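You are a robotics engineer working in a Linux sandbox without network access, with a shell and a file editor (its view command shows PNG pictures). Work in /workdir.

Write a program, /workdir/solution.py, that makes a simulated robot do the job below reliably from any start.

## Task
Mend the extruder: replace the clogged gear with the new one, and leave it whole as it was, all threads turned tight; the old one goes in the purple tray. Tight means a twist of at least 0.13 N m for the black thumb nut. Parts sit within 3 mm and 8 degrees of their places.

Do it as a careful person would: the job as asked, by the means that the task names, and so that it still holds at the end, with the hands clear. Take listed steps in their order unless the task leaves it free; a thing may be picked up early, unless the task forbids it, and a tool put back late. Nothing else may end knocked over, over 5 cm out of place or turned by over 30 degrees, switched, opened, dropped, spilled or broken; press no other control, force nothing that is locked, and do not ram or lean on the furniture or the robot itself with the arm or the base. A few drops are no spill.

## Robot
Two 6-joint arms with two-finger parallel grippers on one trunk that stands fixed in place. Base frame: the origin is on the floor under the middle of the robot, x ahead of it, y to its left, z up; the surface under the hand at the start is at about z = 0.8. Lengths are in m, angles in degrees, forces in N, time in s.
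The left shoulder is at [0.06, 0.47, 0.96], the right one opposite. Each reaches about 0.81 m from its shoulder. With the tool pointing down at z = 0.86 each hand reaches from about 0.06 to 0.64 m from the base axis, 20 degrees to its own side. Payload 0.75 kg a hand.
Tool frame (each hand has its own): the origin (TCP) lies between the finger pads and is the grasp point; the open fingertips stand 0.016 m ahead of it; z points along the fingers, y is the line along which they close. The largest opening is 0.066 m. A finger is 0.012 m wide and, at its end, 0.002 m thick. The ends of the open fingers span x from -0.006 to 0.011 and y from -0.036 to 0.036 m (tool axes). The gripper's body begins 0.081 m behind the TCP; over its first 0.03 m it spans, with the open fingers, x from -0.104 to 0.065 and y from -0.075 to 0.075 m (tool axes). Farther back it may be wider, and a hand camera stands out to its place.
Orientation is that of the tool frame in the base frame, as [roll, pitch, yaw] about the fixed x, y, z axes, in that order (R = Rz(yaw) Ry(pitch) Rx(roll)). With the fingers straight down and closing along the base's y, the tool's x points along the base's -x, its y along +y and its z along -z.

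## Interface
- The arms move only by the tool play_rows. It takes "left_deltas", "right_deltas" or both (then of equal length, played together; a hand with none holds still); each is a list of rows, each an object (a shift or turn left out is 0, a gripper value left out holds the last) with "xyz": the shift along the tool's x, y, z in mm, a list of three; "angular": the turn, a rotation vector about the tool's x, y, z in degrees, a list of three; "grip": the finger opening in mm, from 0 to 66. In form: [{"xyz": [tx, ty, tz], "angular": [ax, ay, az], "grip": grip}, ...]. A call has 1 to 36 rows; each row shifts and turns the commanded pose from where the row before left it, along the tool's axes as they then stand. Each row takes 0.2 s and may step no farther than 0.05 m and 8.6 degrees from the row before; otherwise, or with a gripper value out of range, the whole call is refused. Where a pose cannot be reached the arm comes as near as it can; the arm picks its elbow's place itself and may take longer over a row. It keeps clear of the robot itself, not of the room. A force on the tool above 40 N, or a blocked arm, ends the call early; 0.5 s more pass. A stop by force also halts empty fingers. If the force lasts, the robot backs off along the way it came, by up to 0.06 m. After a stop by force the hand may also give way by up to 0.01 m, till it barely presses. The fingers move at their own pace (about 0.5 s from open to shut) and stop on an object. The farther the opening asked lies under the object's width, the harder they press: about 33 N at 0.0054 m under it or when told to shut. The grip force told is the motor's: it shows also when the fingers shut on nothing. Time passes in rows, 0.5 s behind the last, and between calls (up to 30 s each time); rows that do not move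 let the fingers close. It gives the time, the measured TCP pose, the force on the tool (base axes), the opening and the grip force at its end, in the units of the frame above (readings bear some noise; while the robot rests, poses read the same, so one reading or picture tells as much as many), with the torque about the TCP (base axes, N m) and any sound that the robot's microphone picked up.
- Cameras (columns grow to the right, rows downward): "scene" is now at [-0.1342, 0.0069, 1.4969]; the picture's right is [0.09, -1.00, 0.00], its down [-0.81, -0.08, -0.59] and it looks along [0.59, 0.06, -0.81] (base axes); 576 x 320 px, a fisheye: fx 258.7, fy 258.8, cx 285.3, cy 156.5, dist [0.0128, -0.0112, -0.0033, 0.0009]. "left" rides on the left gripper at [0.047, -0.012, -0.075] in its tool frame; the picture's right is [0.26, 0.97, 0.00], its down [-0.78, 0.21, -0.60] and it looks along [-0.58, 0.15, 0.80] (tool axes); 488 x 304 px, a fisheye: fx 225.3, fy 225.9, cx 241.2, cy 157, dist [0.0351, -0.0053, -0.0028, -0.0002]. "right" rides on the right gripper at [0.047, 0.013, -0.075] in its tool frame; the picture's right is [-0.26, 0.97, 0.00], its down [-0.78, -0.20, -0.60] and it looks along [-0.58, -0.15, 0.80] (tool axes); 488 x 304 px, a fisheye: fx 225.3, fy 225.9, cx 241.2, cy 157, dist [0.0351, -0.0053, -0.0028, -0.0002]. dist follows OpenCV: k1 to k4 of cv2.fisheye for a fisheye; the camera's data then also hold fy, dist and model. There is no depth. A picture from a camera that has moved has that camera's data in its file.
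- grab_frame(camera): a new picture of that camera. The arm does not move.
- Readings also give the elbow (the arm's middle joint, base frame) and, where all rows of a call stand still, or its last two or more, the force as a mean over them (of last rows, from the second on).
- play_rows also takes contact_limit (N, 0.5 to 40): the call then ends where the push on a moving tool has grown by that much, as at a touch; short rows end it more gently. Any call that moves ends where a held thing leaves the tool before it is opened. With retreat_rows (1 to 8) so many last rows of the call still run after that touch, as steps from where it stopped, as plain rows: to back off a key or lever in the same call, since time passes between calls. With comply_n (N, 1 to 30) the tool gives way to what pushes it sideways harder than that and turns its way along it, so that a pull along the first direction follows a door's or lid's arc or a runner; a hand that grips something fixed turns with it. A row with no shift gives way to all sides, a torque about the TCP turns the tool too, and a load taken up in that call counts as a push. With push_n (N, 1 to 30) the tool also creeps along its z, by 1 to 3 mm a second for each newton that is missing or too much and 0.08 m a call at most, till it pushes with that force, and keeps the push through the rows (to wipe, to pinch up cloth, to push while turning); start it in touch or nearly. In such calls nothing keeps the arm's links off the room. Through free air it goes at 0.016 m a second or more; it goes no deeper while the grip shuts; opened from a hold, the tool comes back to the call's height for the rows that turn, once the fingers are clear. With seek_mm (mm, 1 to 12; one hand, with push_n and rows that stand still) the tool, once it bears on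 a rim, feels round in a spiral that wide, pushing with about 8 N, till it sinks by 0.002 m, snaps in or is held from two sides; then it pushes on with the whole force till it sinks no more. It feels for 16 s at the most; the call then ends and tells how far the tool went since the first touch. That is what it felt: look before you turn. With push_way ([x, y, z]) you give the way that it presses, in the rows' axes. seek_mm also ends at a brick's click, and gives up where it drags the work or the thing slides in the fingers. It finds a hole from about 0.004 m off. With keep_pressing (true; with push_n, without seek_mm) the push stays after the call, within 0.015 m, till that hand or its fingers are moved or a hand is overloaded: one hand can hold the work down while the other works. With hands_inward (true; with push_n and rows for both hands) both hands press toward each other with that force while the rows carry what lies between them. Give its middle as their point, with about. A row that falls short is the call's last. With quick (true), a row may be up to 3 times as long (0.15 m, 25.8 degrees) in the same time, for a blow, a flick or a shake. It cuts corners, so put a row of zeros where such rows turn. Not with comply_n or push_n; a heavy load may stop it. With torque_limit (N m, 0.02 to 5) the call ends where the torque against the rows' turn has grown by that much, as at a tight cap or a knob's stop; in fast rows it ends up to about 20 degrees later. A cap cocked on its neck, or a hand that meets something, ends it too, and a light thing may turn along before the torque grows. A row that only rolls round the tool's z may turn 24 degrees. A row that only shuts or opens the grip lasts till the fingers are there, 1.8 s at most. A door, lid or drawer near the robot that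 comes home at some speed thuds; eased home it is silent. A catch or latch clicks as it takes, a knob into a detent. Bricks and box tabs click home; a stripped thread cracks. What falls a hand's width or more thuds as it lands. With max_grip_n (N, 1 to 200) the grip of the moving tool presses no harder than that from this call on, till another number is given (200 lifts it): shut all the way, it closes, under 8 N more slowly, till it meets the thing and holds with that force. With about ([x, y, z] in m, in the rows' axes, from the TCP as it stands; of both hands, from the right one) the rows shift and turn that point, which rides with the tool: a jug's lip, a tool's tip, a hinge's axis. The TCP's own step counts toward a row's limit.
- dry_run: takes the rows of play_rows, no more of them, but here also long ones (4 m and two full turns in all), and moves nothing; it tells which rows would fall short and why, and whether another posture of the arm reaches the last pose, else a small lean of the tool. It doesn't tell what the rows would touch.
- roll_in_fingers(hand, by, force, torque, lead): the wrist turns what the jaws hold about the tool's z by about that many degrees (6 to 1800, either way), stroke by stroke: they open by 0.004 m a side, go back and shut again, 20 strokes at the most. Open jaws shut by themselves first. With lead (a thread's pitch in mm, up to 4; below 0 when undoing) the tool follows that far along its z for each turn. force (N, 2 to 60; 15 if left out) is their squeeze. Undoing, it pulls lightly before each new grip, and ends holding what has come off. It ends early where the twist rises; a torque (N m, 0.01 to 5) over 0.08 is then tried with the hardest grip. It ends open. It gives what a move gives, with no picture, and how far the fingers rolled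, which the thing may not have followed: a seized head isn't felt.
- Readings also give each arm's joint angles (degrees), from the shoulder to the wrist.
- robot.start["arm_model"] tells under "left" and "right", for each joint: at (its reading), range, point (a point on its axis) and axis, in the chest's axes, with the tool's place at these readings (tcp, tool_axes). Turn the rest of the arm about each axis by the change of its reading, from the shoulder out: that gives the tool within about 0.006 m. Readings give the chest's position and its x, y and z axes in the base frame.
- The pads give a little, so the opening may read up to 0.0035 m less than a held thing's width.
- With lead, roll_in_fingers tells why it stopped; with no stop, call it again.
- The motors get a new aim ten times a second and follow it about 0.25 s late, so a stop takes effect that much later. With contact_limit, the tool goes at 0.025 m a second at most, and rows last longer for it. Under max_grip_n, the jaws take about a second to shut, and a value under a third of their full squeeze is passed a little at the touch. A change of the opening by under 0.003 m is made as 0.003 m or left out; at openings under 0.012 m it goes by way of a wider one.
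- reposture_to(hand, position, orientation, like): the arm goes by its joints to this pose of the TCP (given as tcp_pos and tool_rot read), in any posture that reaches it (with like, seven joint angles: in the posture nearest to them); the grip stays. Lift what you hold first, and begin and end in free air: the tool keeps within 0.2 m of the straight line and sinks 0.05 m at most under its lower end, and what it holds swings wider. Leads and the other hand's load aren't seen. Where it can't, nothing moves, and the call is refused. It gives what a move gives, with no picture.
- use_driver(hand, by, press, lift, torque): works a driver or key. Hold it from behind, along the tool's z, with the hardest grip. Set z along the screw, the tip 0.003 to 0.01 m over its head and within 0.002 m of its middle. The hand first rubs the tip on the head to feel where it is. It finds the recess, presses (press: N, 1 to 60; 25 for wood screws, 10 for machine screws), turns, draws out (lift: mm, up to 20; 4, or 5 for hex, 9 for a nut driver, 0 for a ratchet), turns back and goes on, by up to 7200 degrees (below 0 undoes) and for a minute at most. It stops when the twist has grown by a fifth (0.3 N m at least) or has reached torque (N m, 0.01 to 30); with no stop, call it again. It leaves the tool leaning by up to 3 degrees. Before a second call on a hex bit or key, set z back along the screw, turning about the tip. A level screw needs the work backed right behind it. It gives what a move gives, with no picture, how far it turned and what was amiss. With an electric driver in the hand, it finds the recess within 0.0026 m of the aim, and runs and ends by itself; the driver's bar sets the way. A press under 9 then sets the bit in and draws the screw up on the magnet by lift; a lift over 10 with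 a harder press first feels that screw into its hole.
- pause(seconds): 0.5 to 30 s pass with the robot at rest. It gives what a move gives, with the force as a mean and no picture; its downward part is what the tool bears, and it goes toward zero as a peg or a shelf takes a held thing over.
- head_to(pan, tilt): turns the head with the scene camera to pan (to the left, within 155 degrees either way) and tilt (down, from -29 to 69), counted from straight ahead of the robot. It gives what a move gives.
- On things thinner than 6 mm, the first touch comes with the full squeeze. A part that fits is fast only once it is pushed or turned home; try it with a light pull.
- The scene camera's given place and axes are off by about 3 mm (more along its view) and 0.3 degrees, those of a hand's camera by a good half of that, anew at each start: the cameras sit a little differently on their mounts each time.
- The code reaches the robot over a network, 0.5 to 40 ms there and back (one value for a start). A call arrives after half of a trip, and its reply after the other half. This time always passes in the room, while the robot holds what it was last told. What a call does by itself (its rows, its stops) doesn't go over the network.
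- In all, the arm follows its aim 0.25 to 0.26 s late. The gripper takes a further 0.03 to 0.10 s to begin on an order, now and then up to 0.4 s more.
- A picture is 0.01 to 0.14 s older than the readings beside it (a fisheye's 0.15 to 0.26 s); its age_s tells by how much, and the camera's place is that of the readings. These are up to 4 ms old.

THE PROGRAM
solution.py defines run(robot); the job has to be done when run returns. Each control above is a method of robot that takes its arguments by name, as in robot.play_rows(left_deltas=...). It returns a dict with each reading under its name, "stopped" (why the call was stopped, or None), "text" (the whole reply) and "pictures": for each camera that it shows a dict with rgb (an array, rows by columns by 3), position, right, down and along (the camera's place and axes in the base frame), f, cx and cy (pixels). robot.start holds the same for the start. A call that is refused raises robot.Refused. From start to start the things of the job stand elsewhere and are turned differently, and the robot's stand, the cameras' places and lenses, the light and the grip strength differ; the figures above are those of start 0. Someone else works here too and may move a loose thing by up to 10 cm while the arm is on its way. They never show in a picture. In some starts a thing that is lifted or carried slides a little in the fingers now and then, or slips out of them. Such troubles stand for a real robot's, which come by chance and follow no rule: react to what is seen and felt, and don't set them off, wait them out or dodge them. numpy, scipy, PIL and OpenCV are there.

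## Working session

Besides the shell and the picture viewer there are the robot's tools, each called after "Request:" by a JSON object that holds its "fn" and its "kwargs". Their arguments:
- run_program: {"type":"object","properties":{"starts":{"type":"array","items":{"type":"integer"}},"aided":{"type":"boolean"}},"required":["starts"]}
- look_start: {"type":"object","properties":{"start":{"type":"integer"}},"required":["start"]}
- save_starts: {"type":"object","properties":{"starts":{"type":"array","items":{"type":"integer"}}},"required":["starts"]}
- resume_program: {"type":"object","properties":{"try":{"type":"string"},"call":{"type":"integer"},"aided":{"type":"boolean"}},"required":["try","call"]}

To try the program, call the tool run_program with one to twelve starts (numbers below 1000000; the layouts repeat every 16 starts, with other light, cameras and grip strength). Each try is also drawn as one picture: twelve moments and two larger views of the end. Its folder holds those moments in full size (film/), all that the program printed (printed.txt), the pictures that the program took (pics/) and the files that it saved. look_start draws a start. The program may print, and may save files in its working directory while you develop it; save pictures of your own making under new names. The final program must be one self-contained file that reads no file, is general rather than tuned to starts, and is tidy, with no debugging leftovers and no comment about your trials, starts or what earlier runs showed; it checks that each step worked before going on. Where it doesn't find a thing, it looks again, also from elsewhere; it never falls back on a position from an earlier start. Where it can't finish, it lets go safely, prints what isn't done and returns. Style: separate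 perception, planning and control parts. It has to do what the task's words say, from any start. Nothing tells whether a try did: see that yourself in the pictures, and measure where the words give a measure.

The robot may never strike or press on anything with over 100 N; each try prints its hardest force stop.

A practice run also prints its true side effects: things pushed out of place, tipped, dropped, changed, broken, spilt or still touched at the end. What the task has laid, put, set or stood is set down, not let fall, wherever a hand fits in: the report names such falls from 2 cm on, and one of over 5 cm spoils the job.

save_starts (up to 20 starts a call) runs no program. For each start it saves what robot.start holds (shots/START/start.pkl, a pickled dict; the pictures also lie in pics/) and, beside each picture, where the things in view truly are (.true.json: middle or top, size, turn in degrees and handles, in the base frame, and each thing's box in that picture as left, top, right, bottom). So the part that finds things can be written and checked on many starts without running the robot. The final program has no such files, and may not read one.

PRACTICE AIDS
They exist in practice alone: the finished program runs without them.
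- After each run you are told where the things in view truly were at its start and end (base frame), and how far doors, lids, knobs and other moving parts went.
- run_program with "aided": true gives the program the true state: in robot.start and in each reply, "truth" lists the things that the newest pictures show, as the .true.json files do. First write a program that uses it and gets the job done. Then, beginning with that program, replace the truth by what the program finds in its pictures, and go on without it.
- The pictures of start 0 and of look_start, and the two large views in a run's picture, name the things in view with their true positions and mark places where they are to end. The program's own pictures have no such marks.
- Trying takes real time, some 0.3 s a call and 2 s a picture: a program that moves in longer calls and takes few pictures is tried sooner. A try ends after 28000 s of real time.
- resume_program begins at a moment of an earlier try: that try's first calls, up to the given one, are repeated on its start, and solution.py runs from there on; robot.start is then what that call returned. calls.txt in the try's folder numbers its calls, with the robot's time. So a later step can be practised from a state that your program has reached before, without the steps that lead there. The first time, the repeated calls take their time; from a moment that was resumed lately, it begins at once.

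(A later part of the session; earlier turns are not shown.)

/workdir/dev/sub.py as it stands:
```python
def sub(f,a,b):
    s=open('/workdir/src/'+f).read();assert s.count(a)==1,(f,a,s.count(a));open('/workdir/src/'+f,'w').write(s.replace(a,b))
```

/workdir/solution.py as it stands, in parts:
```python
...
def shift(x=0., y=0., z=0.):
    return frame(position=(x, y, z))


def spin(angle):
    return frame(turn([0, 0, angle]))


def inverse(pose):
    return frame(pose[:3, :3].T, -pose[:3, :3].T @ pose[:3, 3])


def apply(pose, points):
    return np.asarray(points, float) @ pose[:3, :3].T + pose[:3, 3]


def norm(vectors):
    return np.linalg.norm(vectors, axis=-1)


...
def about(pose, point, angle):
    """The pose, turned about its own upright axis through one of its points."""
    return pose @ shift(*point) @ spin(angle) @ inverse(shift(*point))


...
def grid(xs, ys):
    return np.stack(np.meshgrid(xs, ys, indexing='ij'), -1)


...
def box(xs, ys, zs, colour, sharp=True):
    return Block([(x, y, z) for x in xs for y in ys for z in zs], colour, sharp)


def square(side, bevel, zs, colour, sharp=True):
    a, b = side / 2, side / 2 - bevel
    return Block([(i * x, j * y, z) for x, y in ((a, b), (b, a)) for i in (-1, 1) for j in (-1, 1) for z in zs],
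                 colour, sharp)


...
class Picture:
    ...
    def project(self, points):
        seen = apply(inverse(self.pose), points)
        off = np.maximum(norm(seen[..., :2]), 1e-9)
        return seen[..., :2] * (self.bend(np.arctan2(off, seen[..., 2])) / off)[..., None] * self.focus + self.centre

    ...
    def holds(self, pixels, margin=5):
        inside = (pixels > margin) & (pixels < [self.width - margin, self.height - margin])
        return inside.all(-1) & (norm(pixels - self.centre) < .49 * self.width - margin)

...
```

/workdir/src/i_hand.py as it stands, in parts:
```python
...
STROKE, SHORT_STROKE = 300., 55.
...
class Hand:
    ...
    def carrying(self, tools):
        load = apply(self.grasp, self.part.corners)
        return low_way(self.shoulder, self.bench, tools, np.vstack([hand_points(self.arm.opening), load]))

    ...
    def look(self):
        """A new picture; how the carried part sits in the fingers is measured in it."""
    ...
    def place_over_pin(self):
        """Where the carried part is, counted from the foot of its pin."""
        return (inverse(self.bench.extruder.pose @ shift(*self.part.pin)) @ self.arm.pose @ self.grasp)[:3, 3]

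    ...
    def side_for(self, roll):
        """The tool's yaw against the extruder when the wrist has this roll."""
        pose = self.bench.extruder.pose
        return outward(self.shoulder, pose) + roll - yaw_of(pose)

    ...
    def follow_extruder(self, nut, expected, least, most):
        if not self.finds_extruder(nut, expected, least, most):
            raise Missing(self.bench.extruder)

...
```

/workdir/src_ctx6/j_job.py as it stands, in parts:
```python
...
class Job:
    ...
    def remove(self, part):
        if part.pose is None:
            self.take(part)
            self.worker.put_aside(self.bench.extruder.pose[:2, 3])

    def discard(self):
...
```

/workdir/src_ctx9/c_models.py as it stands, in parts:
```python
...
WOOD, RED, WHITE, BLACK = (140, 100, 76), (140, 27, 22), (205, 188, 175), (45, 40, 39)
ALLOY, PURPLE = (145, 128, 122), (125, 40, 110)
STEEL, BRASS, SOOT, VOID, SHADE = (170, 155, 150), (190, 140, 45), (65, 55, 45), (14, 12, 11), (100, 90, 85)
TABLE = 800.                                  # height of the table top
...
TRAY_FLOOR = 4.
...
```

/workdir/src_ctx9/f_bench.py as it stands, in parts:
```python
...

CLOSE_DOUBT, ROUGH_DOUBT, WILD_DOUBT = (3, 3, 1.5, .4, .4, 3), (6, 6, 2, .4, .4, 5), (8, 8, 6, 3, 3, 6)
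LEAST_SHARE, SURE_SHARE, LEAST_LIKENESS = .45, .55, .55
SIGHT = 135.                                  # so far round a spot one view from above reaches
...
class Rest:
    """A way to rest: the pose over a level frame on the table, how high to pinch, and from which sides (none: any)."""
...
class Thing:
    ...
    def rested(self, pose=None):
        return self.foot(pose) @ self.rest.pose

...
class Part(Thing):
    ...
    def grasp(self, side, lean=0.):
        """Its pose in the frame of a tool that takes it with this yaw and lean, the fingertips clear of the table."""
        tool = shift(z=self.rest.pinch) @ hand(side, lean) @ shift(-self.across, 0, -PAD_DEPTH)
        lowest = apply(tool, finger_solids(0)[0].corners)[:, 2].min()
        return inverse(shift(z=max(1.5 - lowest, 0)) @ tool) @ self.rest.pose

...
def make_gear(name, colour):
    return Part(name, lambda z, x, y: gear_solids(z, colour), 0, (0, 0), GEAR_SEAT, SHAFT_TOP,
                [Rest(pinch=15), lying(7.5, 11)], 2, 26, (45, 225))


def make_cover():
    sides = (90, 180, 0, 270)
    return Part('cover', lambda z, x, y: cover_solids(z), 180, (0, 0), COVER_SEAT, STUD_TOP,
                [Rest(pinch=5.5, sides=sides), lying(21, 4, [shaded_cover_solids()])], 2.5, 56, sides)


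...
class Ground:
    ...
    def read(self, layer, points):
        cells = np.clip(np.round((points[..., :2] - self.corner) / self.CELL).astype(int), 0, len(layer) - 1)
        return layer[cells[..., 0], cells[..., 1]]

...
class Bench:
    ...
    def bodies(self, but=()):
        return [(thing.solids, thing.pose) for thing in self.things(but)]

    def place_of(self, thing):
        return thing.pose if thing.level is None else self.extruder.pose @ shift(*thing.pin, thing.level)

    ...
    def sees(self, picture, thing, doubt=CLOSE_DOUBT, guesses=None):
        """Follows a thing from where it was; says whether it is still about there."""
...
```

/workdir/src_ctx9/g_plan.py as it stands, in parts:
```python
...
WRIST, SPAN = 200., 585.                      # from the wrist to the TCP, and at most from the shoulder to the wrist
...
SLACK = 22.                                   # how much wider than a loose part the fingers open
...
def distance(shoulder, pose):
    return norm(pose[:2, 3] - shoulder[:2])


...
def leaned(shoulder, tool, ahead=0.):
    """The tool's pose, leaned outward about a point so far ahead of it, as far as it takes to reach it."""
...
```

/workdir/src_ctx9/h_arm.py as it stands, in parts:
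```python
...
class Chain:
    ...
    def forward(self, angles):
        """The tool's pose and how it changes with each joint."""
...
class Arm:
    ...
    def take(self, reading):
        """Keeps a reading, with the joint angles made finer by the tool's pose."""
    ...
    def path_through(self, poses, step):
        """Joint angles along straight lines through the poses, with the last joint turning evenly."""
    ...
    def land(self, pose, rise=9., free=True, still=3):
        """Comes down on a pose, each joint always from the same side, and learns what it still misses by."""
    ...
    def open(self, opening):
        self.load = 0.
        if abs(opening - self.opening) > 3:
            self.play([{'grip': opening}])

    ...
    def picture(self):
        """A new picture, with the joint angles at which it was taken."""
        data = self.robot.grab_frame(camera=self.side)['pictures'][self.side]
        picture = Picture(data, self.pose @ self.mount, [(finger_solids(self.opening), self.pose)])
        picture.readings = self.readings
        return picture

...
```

```bash
cd /workdir; cat src/g_plan.py
```

```text
# ---------------------------------------------------------------- planning

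WRIST, SPAN = 200., 585.                      # from the wrist to the TCP, and at most from the shoulder to the wrist
EASY_REACH = 520.                             # so far from the shoulder the work is done
CRUISE = TABLE + 130                          # with the TCP so high, hand and load clear everything
MOST_REACH = 720.                             # so far from the shoulder a leaning hand gets
MOST_ROLL, MOST_LEAN, TIPPING_LEAN = 160., 45, 48
SLACK = 22.                                   # how much wider than a loose part the fingers open
PINCHES = ((SLACK, 0, 0), (10, 0, 13), (7, -3, 17), (7, 3, 17))                             # slack, shift, risk
LEVER_WAY = ((100, 75, 72), (72, 66, 74), (56, 58, 74), (39, 53.5, 74), (39, 53.5, 74))      # back, height, lean
VIEWS = ((0, 0, 0, 90), (0, 0, 140, 0), (65, 28, 20, 0), (0, 32, 0, 0), (-65, 28, -20, 0), (0, 0, -140, 0), (0, 0, 0, 0))


def outward(shoulder, pose):
    return bearing(pose[:3, 3] - shoulder)


def distance(shoulder, pose):
    return norm(pose[:2, 3] - shoulder[:2])


def roll_for(shoulder, tool):
    return wrap(yaw_of(tool @ hand(0)) - outward(shoulder, tool))


def in_reach(shoulder, tool):
    return norm(apply(tool, (0, 0, -WRIST)) - shoulder) <= SPAN


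def leaned(shoulder, tool, ahead=0.):
    """The tool's pose, leaned outward about a point so far ahead of it, as far as it takes to reach it."""
    axis, pivot = np.r_[heading(outward(shoulder, tool) - 90), 0], shift(*apply(tool, (0, 0, ahead)))
    for lean in range(0, 70, 2):
        pose = pivot @ frame(turn(lean * axis)) @ inverse(pivot) @ tool
        if in_reach(shoulder, pose):
            break
    return pose


def raised(shoulder, tool):
    """The tool's pose, drawn back a little along its axis and lifted to the cruising height."""
    back = tool @ shift(z=-np.clip(CRUISE - tool[2, 3], 0, 40))
    return leaned(shoulder, shift(z=max(CRUISE - back[2, 3], 0)) @ back)


def low_way(shoulder, bench, tools, points):
    """The tool's poses, each just so high that these points, which ride with it, clear the things."""
    heights = [tool[2, 3] + (bench.floor(apply(tool, points)) - apply(tool, points)[:, 2]).max() for tool in tools]
    return [leaned(shoulder, shift(z=height - tool[2, 3]) @ tool)
            for tool, height in zip(tools, ndimage.maximum_filter1d(heights, 3))]


def overview(shoulder, spot, roll=0., height=190.):
    """A pose from which the hand's camera has the table round a spot in view."""
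    tool = standing(spot) @ hand(bearing(spot[:2] - shoulder[:2]) + roll) @ shift(45, 0, -height)
    return leaned(shoulder, tool, height)


def close_views(shoulder, bench, spot):
    """Three poses from which the hand's camera has a spot closely in view, each from another side."""
    tools = [standing(spot) @ hand(bearing(spot - shoulder[:2]) + roll) @ shift(10, 0, -60) for roll in (-115, 0, 115)]
    return [low_way(shoulder, bench, [leaned(shoulder, tool, 60)], hand_points(66) + (0, 0, 15))[0] for tool in tools]


def views_of(shoulder, extruder):
    """Poses with the extruder in view that differ in every joint: leaned to several sides, rolled and set back."""
    middle, out = shift(*extruder[:2, 3], TABLE + 55), outward(shoulder, extruder)
    return [leaned(shoulder, middle @ hand(out + side, lean) @ spin(-roll) @ shift(back, 0, -85), 85)
            for side, lean, roll, back in VIEWS]


def hand_points(opening):
    """Points on the fingers, the gripper's body, its cameras, the wrist and the line of sight, in the tool's frame."""
    fingers = [np.linspace(tip, root, 14) for finger in finger_solids(opening, -65)
               for tip, root in zip(*(np.r_[end, (end[:2] + end[2:]) / 2] for end in np.split(finger.corners, 2)))]
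    body = [(x, y, -81) for x in (-22, 22) for y in np.linspace(-75, 75, 9)]
    cameras = [(x, y, z) for x, z in ((45, -81), (65, -81), (65, -110), (-60, -90), (-104, -96), (-114, -117))
               for y in (-24, 0, 24)]
    wrist = grid((-35, 35), (-35, 35)).reshape(-1, 2)
    return np.vstack([*fingers, body, cameras, np.c_[wrist, np.full(4, -WRIST)], np.linspace((47, 0, -75), (8, 0, 0), 6)])


def least_lean(shoulder, part, places, side):
    """The least lean with which the part can be held at all the places; None if it is out of reach."""
    for lean in range(0, MOST_LEAN + 1, 3):
        if all(in_reach(shoulder, place @ inverse(part.grasp(side, lean))) for place in places):
            return lean
    return None


def side_on_pin(shoulder, bench, part):
    """The yaw against the extruder at which the fingers have room to take a part off its pin or put it on."""
    rolls = [abs(roll_for(shoulder, bench.extruder.pose @ hand(side))) for side in part.sides]
    return min(zip(part.sides, rolls), key=lambda option: (option[1] > MOST_ROLL - 10, part.sides.index(option[0])))[0]


def swept_points(tool, opening, breadth):
    """Points that the hand passes as it comes to this pose and shuts."""
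    points = hand_points(opening)
    return np.vstack([apply(tool @ shift(z=-back), points) for back in (0, 10, 25, 50, 80)]
                     + [apply(tool, hand_points(between)) for between in np.linspace(breadth, opening, 3)[:2]])


def best_grasp(shoulder, bench, part, wish=0.):
    """The grasp and opening that leave the hand the most room to take a loose part, with about the wished roll."""
    out, options = outward(shoulder, part.pose) - yaw_of(part.foot()), []
    sides = [(side, 2 * rank) for rank, side in enumerate(part.rest.sides)] or [(out + roll, 0) for roll in range(-150, 151, 15)]
    if part.is_askew() and not part.period:
        sides += [(side, 12) for side in range(0, 360, 15)]
    for side, cost in sides:
        roll, lean = wrap(side - out), least_lean(shoulder, part, [part.pose], side)
        if lean is None or abs(roll) > MOST_ROLL:
            continue
        cost += lean + .02 * abs(roll - wish)
        if part.period and part.is_upright():
            cost += 100 * (abs(roll_for(shoulder, bench.extruder.pose @ hand(side))) > MOST_ROLL - 8)
        for slack, along, risk in PINCHES if part.is_askew() else PINCHES[:2]:
            grasp = shift(along) @ part.grasp(side, lean)
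            opening = min(part.breadth(grasp) + slack, 66)
            gaps = bench.gap(swept_points(part.pose @ inverse(grasp), opening, part.breadth(grasp)), but=[part])
            options.append((cost + risk - 2 * min(gaps.min(), 22) + 12 * max(1.5 - gaps.min(), 0) + (gaps < 1).sum(), grasp, opening))
    if not options:
        raise Trouble('the %s is out of reach' % part.name)
    return min(options, key=lambda option: option[0])[1:]


def is_crowded(shoulder, bench, part):
    """Whether a part lies so close beside the extruder that the fingers have no room."""
    grasp, opening = best_grasp(shoulder, bench, part)
    swept = swept_points(part.pose @ inverse(grasp), opening, part.breadth(grasp))
    return apply(part.pose, part.corners)[:, 2].min() < TABLE + 20 and bench.extruder.gap(swept).min() < 7


def free_spot(shoulder, bench, near, radius):
    """A spot for a part of this radius that is near the given one, well clear of all else and within easy reach."""
    spots = grid(np.arange(150, 600, 10.), np.arange(-450, 451, 10.)).reshape(-1, 2)
    points = np.c_[spots, np.full(len(spots), TABLE + 5)]
    room = np.minimum(bench.gap(points), bench.ground.to_edge(points) + 10) - radius
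    cost = norm(spots - near[:2]) + 3 * np.maximum(65 - room, 0) + 1000 * (room < 30)
    cost += 20 * np.maximum(105 + radius - norm(spots - bench.extruder.pose[:2, 3]), 0)
    cost += 20 * np.maximum(170 - bench.ground.to_bulk(points), 0)
    cost += sum(1000 * (norm(spots - spot) < 100) for spot in bench.ground.shunned)
    reach = norm(spots - shoulder[:2])
    cost += 20 * np.maximum(reach - EASY_REACH, 0) + 4 * np.maximum(EASY_REACH - 200 - reach, 0)
    return spots[cost.argmin()]


def turning_place(shoulder, bench, tool):
    """A level frame on the table that leaves the hand room to lean both ways along its x axis.

    The wrist must be able to roll to the given pose of the tool in that frame, if there is one.
    """
    points = np.vstack([apply(hand(0, lean) @ shift(z=-back), hand_points(50))
                        for lean in (TIPPING_LEAN, TIPPING_LEAN - 90) for back in (18, 55)])
    feet = [standing(shoulder[:2] + reach * heading(angle), angle + side)
            for side in (-90, 90, -115, 115, -68, 68, -135, 135) for reach in (400, 370, 430, 340, 460) for angle in range(-70, 1, 7)]

    def room(foot):
        spot = apply(foot, (0, 0, 5))
        return min(bench.gap(apply(foot, points)).min(), bench.gap(spot) - 30, bench.ground.to_edge(spot) - 50, 45)

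    return max((foot for foot in feet if tool is None or abs(roll_for(shoulder, foot @ tool)) < MOST_ROLL), key=room)


def spot_in_tray(shoulder, tray):
    """The spot on the tray's floor that is nearest to the arm and still leaves the fingers room."""
    towards = apply(inverse(tray), shoulder)[:2]
    share = np.clip((distance(shoulder, tray) - EASY_REACH) / 60, 0, 1)
    return apply(tray, (*(share * np.clip(25 * unit(towards), (-22, -8), (22, 8))), TRAY_FLOOR))


def slide_room(bench, poses):
    """The least gap that the extruder keeps in these poses."""
    outline = [(x, y, 5) for x in (-21, 0, 21) for y in (-21, 0, 21)] + [(LEVER_X, -45, 45), (4, 29, 45)]
    points = np.vstack([apply(pose, outline) for pose in poses])
    return min(bench.gap(points, but=[bench.extruder]).min(), bench.ground.to_edge(points).min() - 10)


def slid(pose, way, count=8):
    return [shift(*(share * way)) @ pose for share in np.linspace(0, 1, count + 1)[1:]]


def handle(shoulder, bench):
    """The topmost part of the extruder, by which it is slid."""
    nuts = sorted(bench.nuts, key=lambda nut: distance(shoulder, bench.place_of(nut)))
    return next(part for part in (*nuts, bench.cover, bench.post) if part.level == part.seat)


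def working_place(shoulder, bench, shunned=()):
    """The shortest free way along which the extruder slides into easy reach, and well away from some parts."""
    pose, options = bench.extruder.pose, []
    for way in grid(*[np.arange(-200, 201, 10.)] * 2).reshape(-1, 2):
        goal = shift(*way) @ pose
        if EASY_REACH - 150 < distance(shoulder, goal) < EASY_REACH - 10:
            cost = norm(way) - 2 * min(slide_room(bench, [goal]), 45) - 10 * min(slide_room(bench, slid(pose, way)), 15)
            for part in shunned:
                apart = pose[:2, 3] - apply(part.pose, part.middle)[:2]
                cost += 5 * max(100 + part.radius - norm(apart + way), 0) + 5 * max(-unit(apart) @ way, 0)
            options.append((cost, way))
    if not options:
        raise Trouble('the extruder is out of reach')
    return min(options, key=lambda option: option[0])[1]


def poses_before_lever(shoulder, extruder):
    """Two poses in the arm's own plane from which the way to the lever begins."""
    yaw = outward(shoulder, extruder)
    return [shift(*(extruder[:2, 3] - back * heading(yaw)), TABLE + z) @ hand(yaw, lean)
            for back, z, lean in ((200, 170, 30), (125, 105, 72))]


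def lever_poses(extruder):
    """The way of the hand that holds the extruder by its lever."""
    return [extruder @ shift(LEVER_X, -back, z) @ hand(90, lean) for back, z, lean in LEVER_WAY]


def clockwise(angle):
    """The turn to the same yaw that does not undo a nut, unless it is a slight one."""
    return (angle - 12) % 360 - 348


def holding_place(worker, helper, bench, nut):
    """How to slide the extruder by this nut, and to which yaw to turn it then, so that the helper can hold its lever."""
    pose, pivot = bench.extruder.pose, bench.place_of(nut)[:2, 3]
    corridor = np.vstack([apply(tool @ shift(z=-back), hand_points(34))
                          for tool in lever_poses(np.eye(4))[::3] for back in (0, 30)])
    options = []
    for way in grid(*[np.arange(-195, 196, 15.)] * 2).reshape(-1, 2):
        spot = pivot + way
        if not (330 < norm(spot - worker[:2]) < EASY_REACH + 5 and 520 < norm(spot - helper[:2]) < 735):
            continue
        moved = shift(*way) @ pose
        for aside in (0, -12, 12):
            angle = clockwise(bearing(spot - helper[:2]) - 90 + aside - yaw_of(pose))
            goal = about(moved, nut.pin, angle)
            if distance(worker, goal) > EASY_REACH + 5:
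                continue
            swept = slid(pose, way) + [about(moved, nut.pin, share * angle) for share in np.linspace(0, 1, 24)]
            room = bench.gap(apply(goal, corridor), but=[bench.extruder]).min()
            cost = norm(way) + 4 * abs(aside) - 12 * min(slide_room(bench, swept), 22) - 12 * min(room, 25)
            options.append((cost, way, yaw_of(goal)))
    if not options:
        raise Trouble('there is no place where both arms reach the extruder')
    return min(options, key=lambda option: option[0])[1:]
```

```bash
cd /workdir; awk 'length>120{c++} END{print c}' src/*.py; awk 'length>120{print FILENAME":"FNR": "length": "$0}' src/*.py
```

```text
35
src/c_models.py:18: 124:         solids = [square(42, 4, (0, 9), ALLOY, False), square(41, 4, (9, 31), BLACK), square(42, 4, (31, 40), ALLOY, False),
src/c_models.py:50: 123:     return [box(xs, ys, (0, 22), PURPLE) for xs, ys in spans] + [box((-52, 52), (-37, 37), (0, TRAY_FLOOR), PURPLE, False)]
src/c_models.py:57: 121:     root = [(x, y, back) for x in (-1.8 - 15.2 * share, 8.4 + 9.2 * share) for y in (.4 + 3.9 * share, 1.7 + 22 * share)]
src/f_bench.py:63: 126:             pose = max((pose @ spin(angle) for angle in range(0, 360, 90 if self.period else 3)), key=lambda twin: twin[2, 0])
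src/f_bench.py:110: 126:     return Part(name, nut_solids, 0, stud, NUT_SEAT, THREAD_START, [Rest(pinch=7.3), lying(10, 8.5), on_its_head], .7, 35, ())
src/f_bench.py:131: 125:     """A map of the table: how far each place is from the edge, from the clutter and from bulky things, which may be tall."""
src/f_bench.py:140: 124:         patches = ndimage.label(ndimage.binary_opening(wood & picture.holds(picture.project(view.points)), iterations=2))[0]
src/f_bench.py:142: 127:         table = cv2.fillConvexPoly(np.zeros(top.shape, np.uint8), cv2.convexHull(cv2.findNonZero(top.astype(np.uint8))), 1) > 0
src/f_bench.py:145: 129:         self.clutter = self.CELL * ndimage.distance_transform_edt((wood | (self.edge < 15)) & (view.points[..., 0] > self.STAND))
src/f_bench.py:146: 123:         cores = self.CELL * ndimage.distance_transform_edt(~top & np.maximum.accumulate(table.any(1))[:, None]) > self.BULK
src/f_bench.py:173: 122:         self.cover, self.old_gear, self.new_gear = make_cover(), make_gear('old gear', SOOT), make_gear('new gear', BRASS)
src/f_bench.py:193: 124:         return part.pose is not None and (abs(apply(inverse(self.tray.pose) @ part.pose, part.middle)) < (50, 35, 22)).all()
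src/f_bench.py:263: 125:         return [pose for pose, likeness in found if likeness > .8 * LEAST_LIKENESS and norm(pose[:2, 3] - spot) < SIGHT + 20]
src/f_bench.py:276: 122:         known = [(self.extruder.shape(flank=True, but=part), self.extruder.pose), *self.bodies(but=[part, self.extruder])]
src/f_bench.py:278: 122:         points = np.stack(np.meshgrid(spot[0] + steps, spot[1] + steps, TABLE + np.arange(4, 96, 2.5)), -1).reshape(-1, 3)
src/f_bench.py:308: 130:         fits = [(rest, *fit([picture], nut.solids, foot @ rest.pose, (3, 3, 1.5, .1, .1, .1), others)) for rest in nut.rests[::2]]
src/g_plan.py:11: 121: VIEWS = ((0, 0, 0, 90), (0, 0, 140, 0), (65, 28, 20, 0), (0, 32, 0, 0), (-65, 28, -20, 0), (0, 0, -140, 0), (0, 0, 0, 0))
src/g_plan.py:80: 122:     return np.vstack([*fingers, body, cameras, np.c_[wrist, np.full(4, -WRIST)], np.linspace((47, 0, -75), (8, 0, 0), 6)])
src/g_plan.py:107: 129:     sides = [(side, 2 * rank) for rank, side in enumerate(part.rest.sides)] or [(out + roll, 0) for roll in range(-150, 151, 15)]
src/g_plan.py:121: 134:             options.append((cost + risk - 2 * min(gaps.min(), 22) + 12 * max(1.5 - gaps.min(), 0) + (gaps < 1).sum(), grasp, opening))
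src/g_plan.py:156: 134:             for side in (-90, 90, -115, 115, -68, 68, -135, 135) for reach in (400, 370, 430, 340, 460) for angle in range(-70, 1, 7)]
src/g_plan.py:223: 121:     """How to slide the extruder by this nut, and to which yaw to turn it then, so that the helper can hold its lever."""
src/h_arm.py:4: 122: OFFSET_DOUBT = np.array([1, 1.2, 1.5, 3, 2.5, 6])                                   # how far a joint's reading may be off
src/h_arm.py:109: 121:         self.take(self.robot.reposture_to(hand=self.side, position=(self.aim[:3, 3] / 1000).tolist(), like=list(posture),
src/h_arm.py:110: 125:                                           orientation=Rotation.from_matrix(self.aim[:3, :3]).as_euler('xyz', True).tolist()))
src/h_arm.py:246: 121:             cameras = [self.chain.forward(outline.picture.readings + values[:6])[0] @ self.mount for outline in outlines]
src/i_hand.py:39: 123:                 way = self.carrying([arm.pose] + [arm.chain.forward(angles)[0] for angles in arm.path_through([pose], 20)])
src/i_hand.py:99: 125:         sweep = sorted(grid((260, 440), (-300, -150, 0, 150, 300, 450)).reshape(-1, 2), key=lambda spot: norm(spot - middle))
src/i_hand.py:116: 126:         """Brings the open fingers round a part, loose or on its pin, with a look at each distance. Gives the last picture."""
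src/i_hand.py:178: 126:         """Draws the gripped part up, from this level if it is on its pin. Says whether it came free; if not, it is let go."""
src/i_hand.py:183: 121:         if self.bench.sees(self.look(), self.bench.extruder, (6, 6, 5, 1.5, 1.5, 5)) and self.place_over_pin()[2] > free:
src/i_hand.py:248: 126:                 tool = leaned(self.shoulder, shift(*spot + (0, 0, height) - (*points.mean(0)[:2], points[:, 2].min())) @ tool)
src/i_hand.py:344: 126:         return self.bench.sees(self.look(), self.bench.extruder, guesses=[about(expected, nut.pin, angle) for angle in turns])
src/i_hand.py:354: 125:         arm.land(self.bench.place_of(nut) @ inverse(nut.grasp(self.side_for(-np.sign(angle) * STROKE / 2))), rise=6, still=0)
src/i_hand.py:421: 133:             self.follow_extruder(part, extruder.rested(arm.pose @ inverse(before) @ resting), min(-roll, 0) - 40, max(-roll, 0) + 40)
```

```bash
cd /workdir; cp -r src src_ctx10; python3 - <<'E'
exec(open('dev/sub.py').read())
sub('c_models.py',"""square(41, 4, (9, 31), BLACK), square(42, 4, (31, 40), ALLOY, False),
                  box((-13, 13), (-20.7, -20.5), (13, 27), WHITE), square(42, 2.2, (40, 43.8), RED)]""",
"""square(41, 4, (9, 31), BLACK),
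                  square(42, 4, (31, 40), ALLOY, False), box((-13, 13), (-20.7, -20.5), (13, 27), WHITE),
                  square(42, 2.2, (40, 43.8), RED)]""")
sub('c_models.py',"""    return [box(xs, ys, (0, 22), PURPLE) for xs, ys in spans] + [box((-52, 52), (-37, 37), (0, TRAY_FLOOR), PURPLE, False)]""",
"""    walls = [box(xs, ys, (0, 22), PURPLE) for xs, ys in spans]
    return walls + [box((-52, 52), (-37, 37), (0, TRAY_FLOOR), PURPLE, False)]""")
sub('c_models.py',"""8.4 + 9.2 * share) for y in""","""8.4 + 9.2 * share)
            for y in""")
sub('f_bench.py',"""            pose = max((pose @ spin(angle) for angle in range(0, 360, 90 if self.period else 3)), key=lambda twin: twin[2, 0])""",
"""            twins = [pose @ spin(angle) for angle in range(0, 360, 90 if self.period else 3)]
            pose = max(twins, key=lambda twin: twin[2, 0])""")
sub('f_bench.py',"""THREAD_START, [Rest(pinch=7.3)""","""THREAD_START,
                [Rest(pinch=7.3)""")
sub('f_bench.py',"""from the clutter and from bulky things, which may be tall.""","""the clutter and bulky things, which may be tall.""")
sub('f_bench.py',"""        patches = ndimage.label(ndimage.binary_opening(wood & picture.holds(picture.project(view.points)), iterations=2))[0]
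        top = patches == np.bincount(patches[patches > 0]).argmax()
        table = cv2.fillConvexPoly(np.zeros(top.shape, np.uint8), cv2.convexHull(cv2.findNonZero(top.astype(np.uint8))), 1) > 0
""","""        shown = picture.holds(picture.project(view.points))
        patches = ndimage.label(ndimage.binary_opening(wood & shown, iterations=2))[0]
        top = patches == np.bincount(patches[patches > 0]).argmax()
        hull = cv2.convexHull(cv2.findNonZero(top.astype(np.uint8)))
        table = cv2.fillConvexPoly(np.zeros(top.shape, np.uint8), hull, 1) > 0
""")
sub('f_bench.py',"""        self.clutter = self.CELL * ndimage.distance_transform_edt((wood | (self.edge < 15)) & (view.points[..., 0] > self.STAND))
        cores = self.CELL * ndimage.distance_transform_edt(~top & np.maximum.accumulate(table.any(1))[:, None]) > self.BULK
""","""        bare = (wood | (self.edge < 15)) & (view.points[..., 0] > self.STAND)
        self.clutter = self.CELL * ndimage.distance_transform_edt(bare)
        ahead = np.maximum.accumulate(table.any(1))[:, None]
        cores = self.CELL * ndimage.distance_transform_edt(~top & ahead) > self.BULK
""")
sub('f_bench.py',"""        self.cover, self.old_gear, self.new_gear = make_cover(), make_gear('old gear', SOOT), make_gear('new gear', BRASS)
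""","""        self.cover = make_cover()
        self.old_gear, self.new_gear = make_gear('old gear', SOOT), make_gear('new gear', BRASS)
""")
sub('f_bench.py',"""        return part.pose is not None and (abs(apply(inverse(self.tray.pose) @ part.pose, part.middle)) < (50, 35, 22)).all()
""","""        if part.pose is None:
            return False
        return (abs(apply(inverse(self.tray.pose) @ part.pose, part.middle)) < (50, 35, 22)).all()
""")
sub('f_bench.py',"""in found if likeness > .8""","""in found
                if likeness > .8""")
sub('f_bench.py',"""self.extruder.pose), *self.bodies(but=[part, self.extruder])]
        steps = np.arange(-60, 61, 2.5)
        points = np.stack(np.meshgrid(spot[0] + steps, spot[1] + steps, TABLE + np.arange(4, 96, 2.5)), -1).reshape(-1, 3)
""","""self.extruder.pose),
                 *self.bodies(but=[part, self.extruder])]
        steps, heights = np.arange(-60, 61, 2.5), TABLE + np.arange(4, 96, 2.5)
        points = np.stack(np.meshgrid(spot[0] + steps, spot[1] + steps, heights), -1).reshape(-1, 3)
""")
sub('f_bench.py',"""others)) for rest in nut.rests[::2]]""","""others))
                for rest in nut.rests[::2]]""")
sub('g_plan.py',"""PINCHES = ((SLACK, 0, 0), (10, 0, 13), (7, -3, 17), (7, 3, 17))                             # slack, shift, risk
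LEVER_WAY = ((100, 75, 72), (72, 66, 74), (56, 58, 74), (39, 53.5, 74), (39, 53.5, 74))      # back, height, lean
VIEWS = ((0, 0, 0, 90), (0, 0, 140, 0), (65, 28, 20, 0), (0, 32, 0, 0), (-65, 28, -20, 0), (0, 0, -140, 0), (0, 0, 0, 0))
""","""PINCHES = ((SLACK, 0, 0), (10, 0, 13), (7, -3, 17), (7, 3, 17))                              # slack, shift, risk
LEVER_WAY = ((100, 75, 72), (72, 66, 74), (56, 58, 74), (39, 53.5, 74), (39, 53.5, 74))      # back, height, lean
VIEWS = ((0, 0, 0, 90), (0, 0, 140, 0), (65, 28, 20, 0), (0, 32, 0, 0),                      # side, lean, roll, back
         (-65, 28, -20, 0), (0, 0, -140, 0), (0, 0, 0, 0))
""")
sub('g_plan.py',"""    return np.vstack([*fingers, body, cameras, np.c_[wrist, np.full(4, -WRIST)], np.linspace((47, 0, -75), (8, 0, 0), 6)])
""","""    sight = np.linspace((47, 0, -75), (8, 0, 0), 6)
    return np.vstack([*fingers, body, cameras, np.c_[wrist, np.full(4, -WRIST)], sight])
""")
sub('g_plan.py',"""    sides = [(side, 2 * rank) for rank, side in enumerate(part.rest.sides)] or [(out + roll, 0) for roll in range(-150, 151, 15)]
""","""    sides = [(side, 2 * rank) for rank, side in enumerate(part.rest.sides)]
    sides = sides or [(out + roll, 0) for roll in range(-150, 151, 15)]
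""")
sub('g_plan.py',"""            options.append((cost + risk - 2 * min(gaps.min(), 22) + 12 * max(1.5 - gaps.min(), 0) + (gaps < 1).sum(), grasp, opening))
""","""            cramp = -2 * min(gaps.min(), 22) + 12 * max(1.5 - gaps.min(), 0) + (gaps < 1).sum()
            options.append((cost + risk + cramp, grasp, opening))
""")
sub('g_plan.py',"""-135, 135) for reach in""","""-135, 135)
            for reach in""")
sub('g_plan.py',"""How to slide the extruder by this nut, and to which yaw to turn it then, so that the helper can hold its lever.""","""How to slide the extruder by this nut, and to which yaw to turn it, so that the helper can hold its lever.""")
sub('h_arm.py',"""OFFSET_DOUBT = np.array([1, 1.2, 1.5, 3, 2.5, 6])                                   # how far a joint's reading may be off""",
"""OFFSET_DOUBT = np.array([1, 1.2, 1.5, 3, 2.5, 6])                                   # how far a reading may be off""")
sub('h_arm.py',"""        self.take(self.robot.reposture_to(hand=self.side, position=(self.aim[:3, 3] / 1000).tolist(), like=list(posture),
                                          orientation=Rotation.from_matrix(self.aim[:3, :3]).as_euler('xyz', True).tolist()))
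""","""        position, orientation = self.aim[:3, 3] / 1000, Rotation.from_matrix(self.aim[:3, :3]).as_euler('xyz', True)
        self.take(self.robot.reposture_to(hand=self.side, position=position.tolist(), orientation=orientation.tolist(),
                                          like=list(posture)))
""")
sub('h_arm.py',"""@ self.mount for outline in outlines]""","""@ self.mount
                       for outline in outlines]""")
sub('i_hand.py',"""                way = self.carrying([arm.pose] + [arm.chain.forward(angles)[0] for angles in arm.path_through([pose], 20)])
""","""                straight = [arm.chain.forward(angles)[0] for angles in arm.path_through([pose], 20)]
                way = self.carrying([arm.pose] + straight)
""")
sub('i_hand.py',"""        sweep = sorted(grid((260, 440), (-300, -150, 0, 150, 300, 450)).reshape(-1, 2), key=lambda spot: norm(spot - middle))
""","""        sweep = sorted(grid((260, 440), range(-300, 451, 150)).reshape(-1, 2), key=lambda spot: norm(spot - middle))
""")
sub('i_hand.py',"""Brings the open fingers round a part, loose or on its pin, with a look at each distance. Gives the last picture.""","""Brings the open fingers round a part, with a look at each distance. Gives the last picture.""")
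sub('i_hand.py',"""Draws the gripped part up, from this level if it is on its pin. Says whether it came free; if not, it is let go.""","""Draws the gripped part up, from this level of its pin if any. Says whether it came free, or lets it go.""")
sub('i_hand.py',"""        if self.bench.sees(self.look(), self.bench.extruder, (6, 6, 5, 1.5, 1.5, 5)) and self.place_over_pin()[2] > free:
""","""        if self.bench.sees(self.look(), self.bench.extruder, LIFTED_DOUBT) and self.place_over_pin()[2] > free:
""")
sub('f_bench.py',"""CLOSE_DOUBT, ROUGH_DOUBT, WILD_DOUBT = (3, 3, 1.5, .4, .4, 3), (6, 6, 2, .4, .4, 5), (8, 8, 6, 3, 3, 6)
""","""CLOSE_DOUBT, ROUGH_DOUBT = (3, 3, 1.5, .4, .4, 3), (6, 6, 2, .4, .4, 5)
LIFTED_DOUBT, WILD_DOUBT = (6, 6, 5, 1.5, 1.5, 5), (8, 8, 6, 3, 3, 6)
""")
sub('i_hand.py',"""                tool = leaned(self.shoulder, shift(*spot + (0, 0, height) - (*points.mean(0)[:2], points[:, 2].min())) @ tool)
""","""                bottom = (*points.mean(0)[:2], points[:, 2].min())
                tool = leaned(self.shoulder, shift(*spot + (0, 0, height) - bottom) @ tool)
""")
sub('i_hand.py',"""        return self.bench.sees(self.look(), self.bench.extruder, guesses=[about(expected, nut.pin, angle) for angle in turns])
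""","""        guesses = [about(expected, nut.pin, angle) for angle in turns]
        return self.bench.sees(self.look(), self.bench.extruder, guesses=guesses)
""")
sub('i_hand.py',"""        arm.land(self.bench.place_of(nut) @ inverse(nut.grasp(self.side_for(-np.sign(angle) * STROKE / 2))), rise=6, still=0)
""","""        grasp = nut.grasp(self.side_for(-np.sign(angle) * STROKE / 2))
        arm.land(self.bench.place_of(nut) @ inverse(grasp), rise=6, still=0)
""")
sub('i_hand.py',"""            self.follow_extruder(part, extruder.rested(arm.pose @ inverse(before) @ resting), min(-roll, 0) - 40, max(-roll, 0) + 40)
""","""            expected = extruder.rested(arm.pose @ inverse(before) @ resting)
            self.follow_extruder(part, expected, min(-roll, 0) - 40, max(-roll, 0) + 40)
""")
E
awk 'length>120{print FILENAME":"FNR": "length": "$0}' src/*.py; sh dev/mk.sh final; python3 dev/names.py; wc solution.py; grep -n -i "truth\|pickle\|open(\|debug\|trial" solution.py | head -20; diff -r src_ctx10 src | grep -c '^[<>]'
```

```text
undefined set()
unused []
attrs? ['BULK', 'CELL', 'CLUTTER_HEIGHT', 'STAND']
lines 2106 longest 120
  2106  11631 100475 solution.py
535:        scores = np.array([self.likeness(solids, trial, size) for trial in turned])
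1393:    def open(self, opening):
1527:        self.arm.open(66)
1565:        arm.open(opening)
1597:        self.arm.open(opening)
1776:        arm.open(nut.opening)
1882:        arm.open(34)
2089:                each.arm.open(max(each.arm.opening, 35))
106
```

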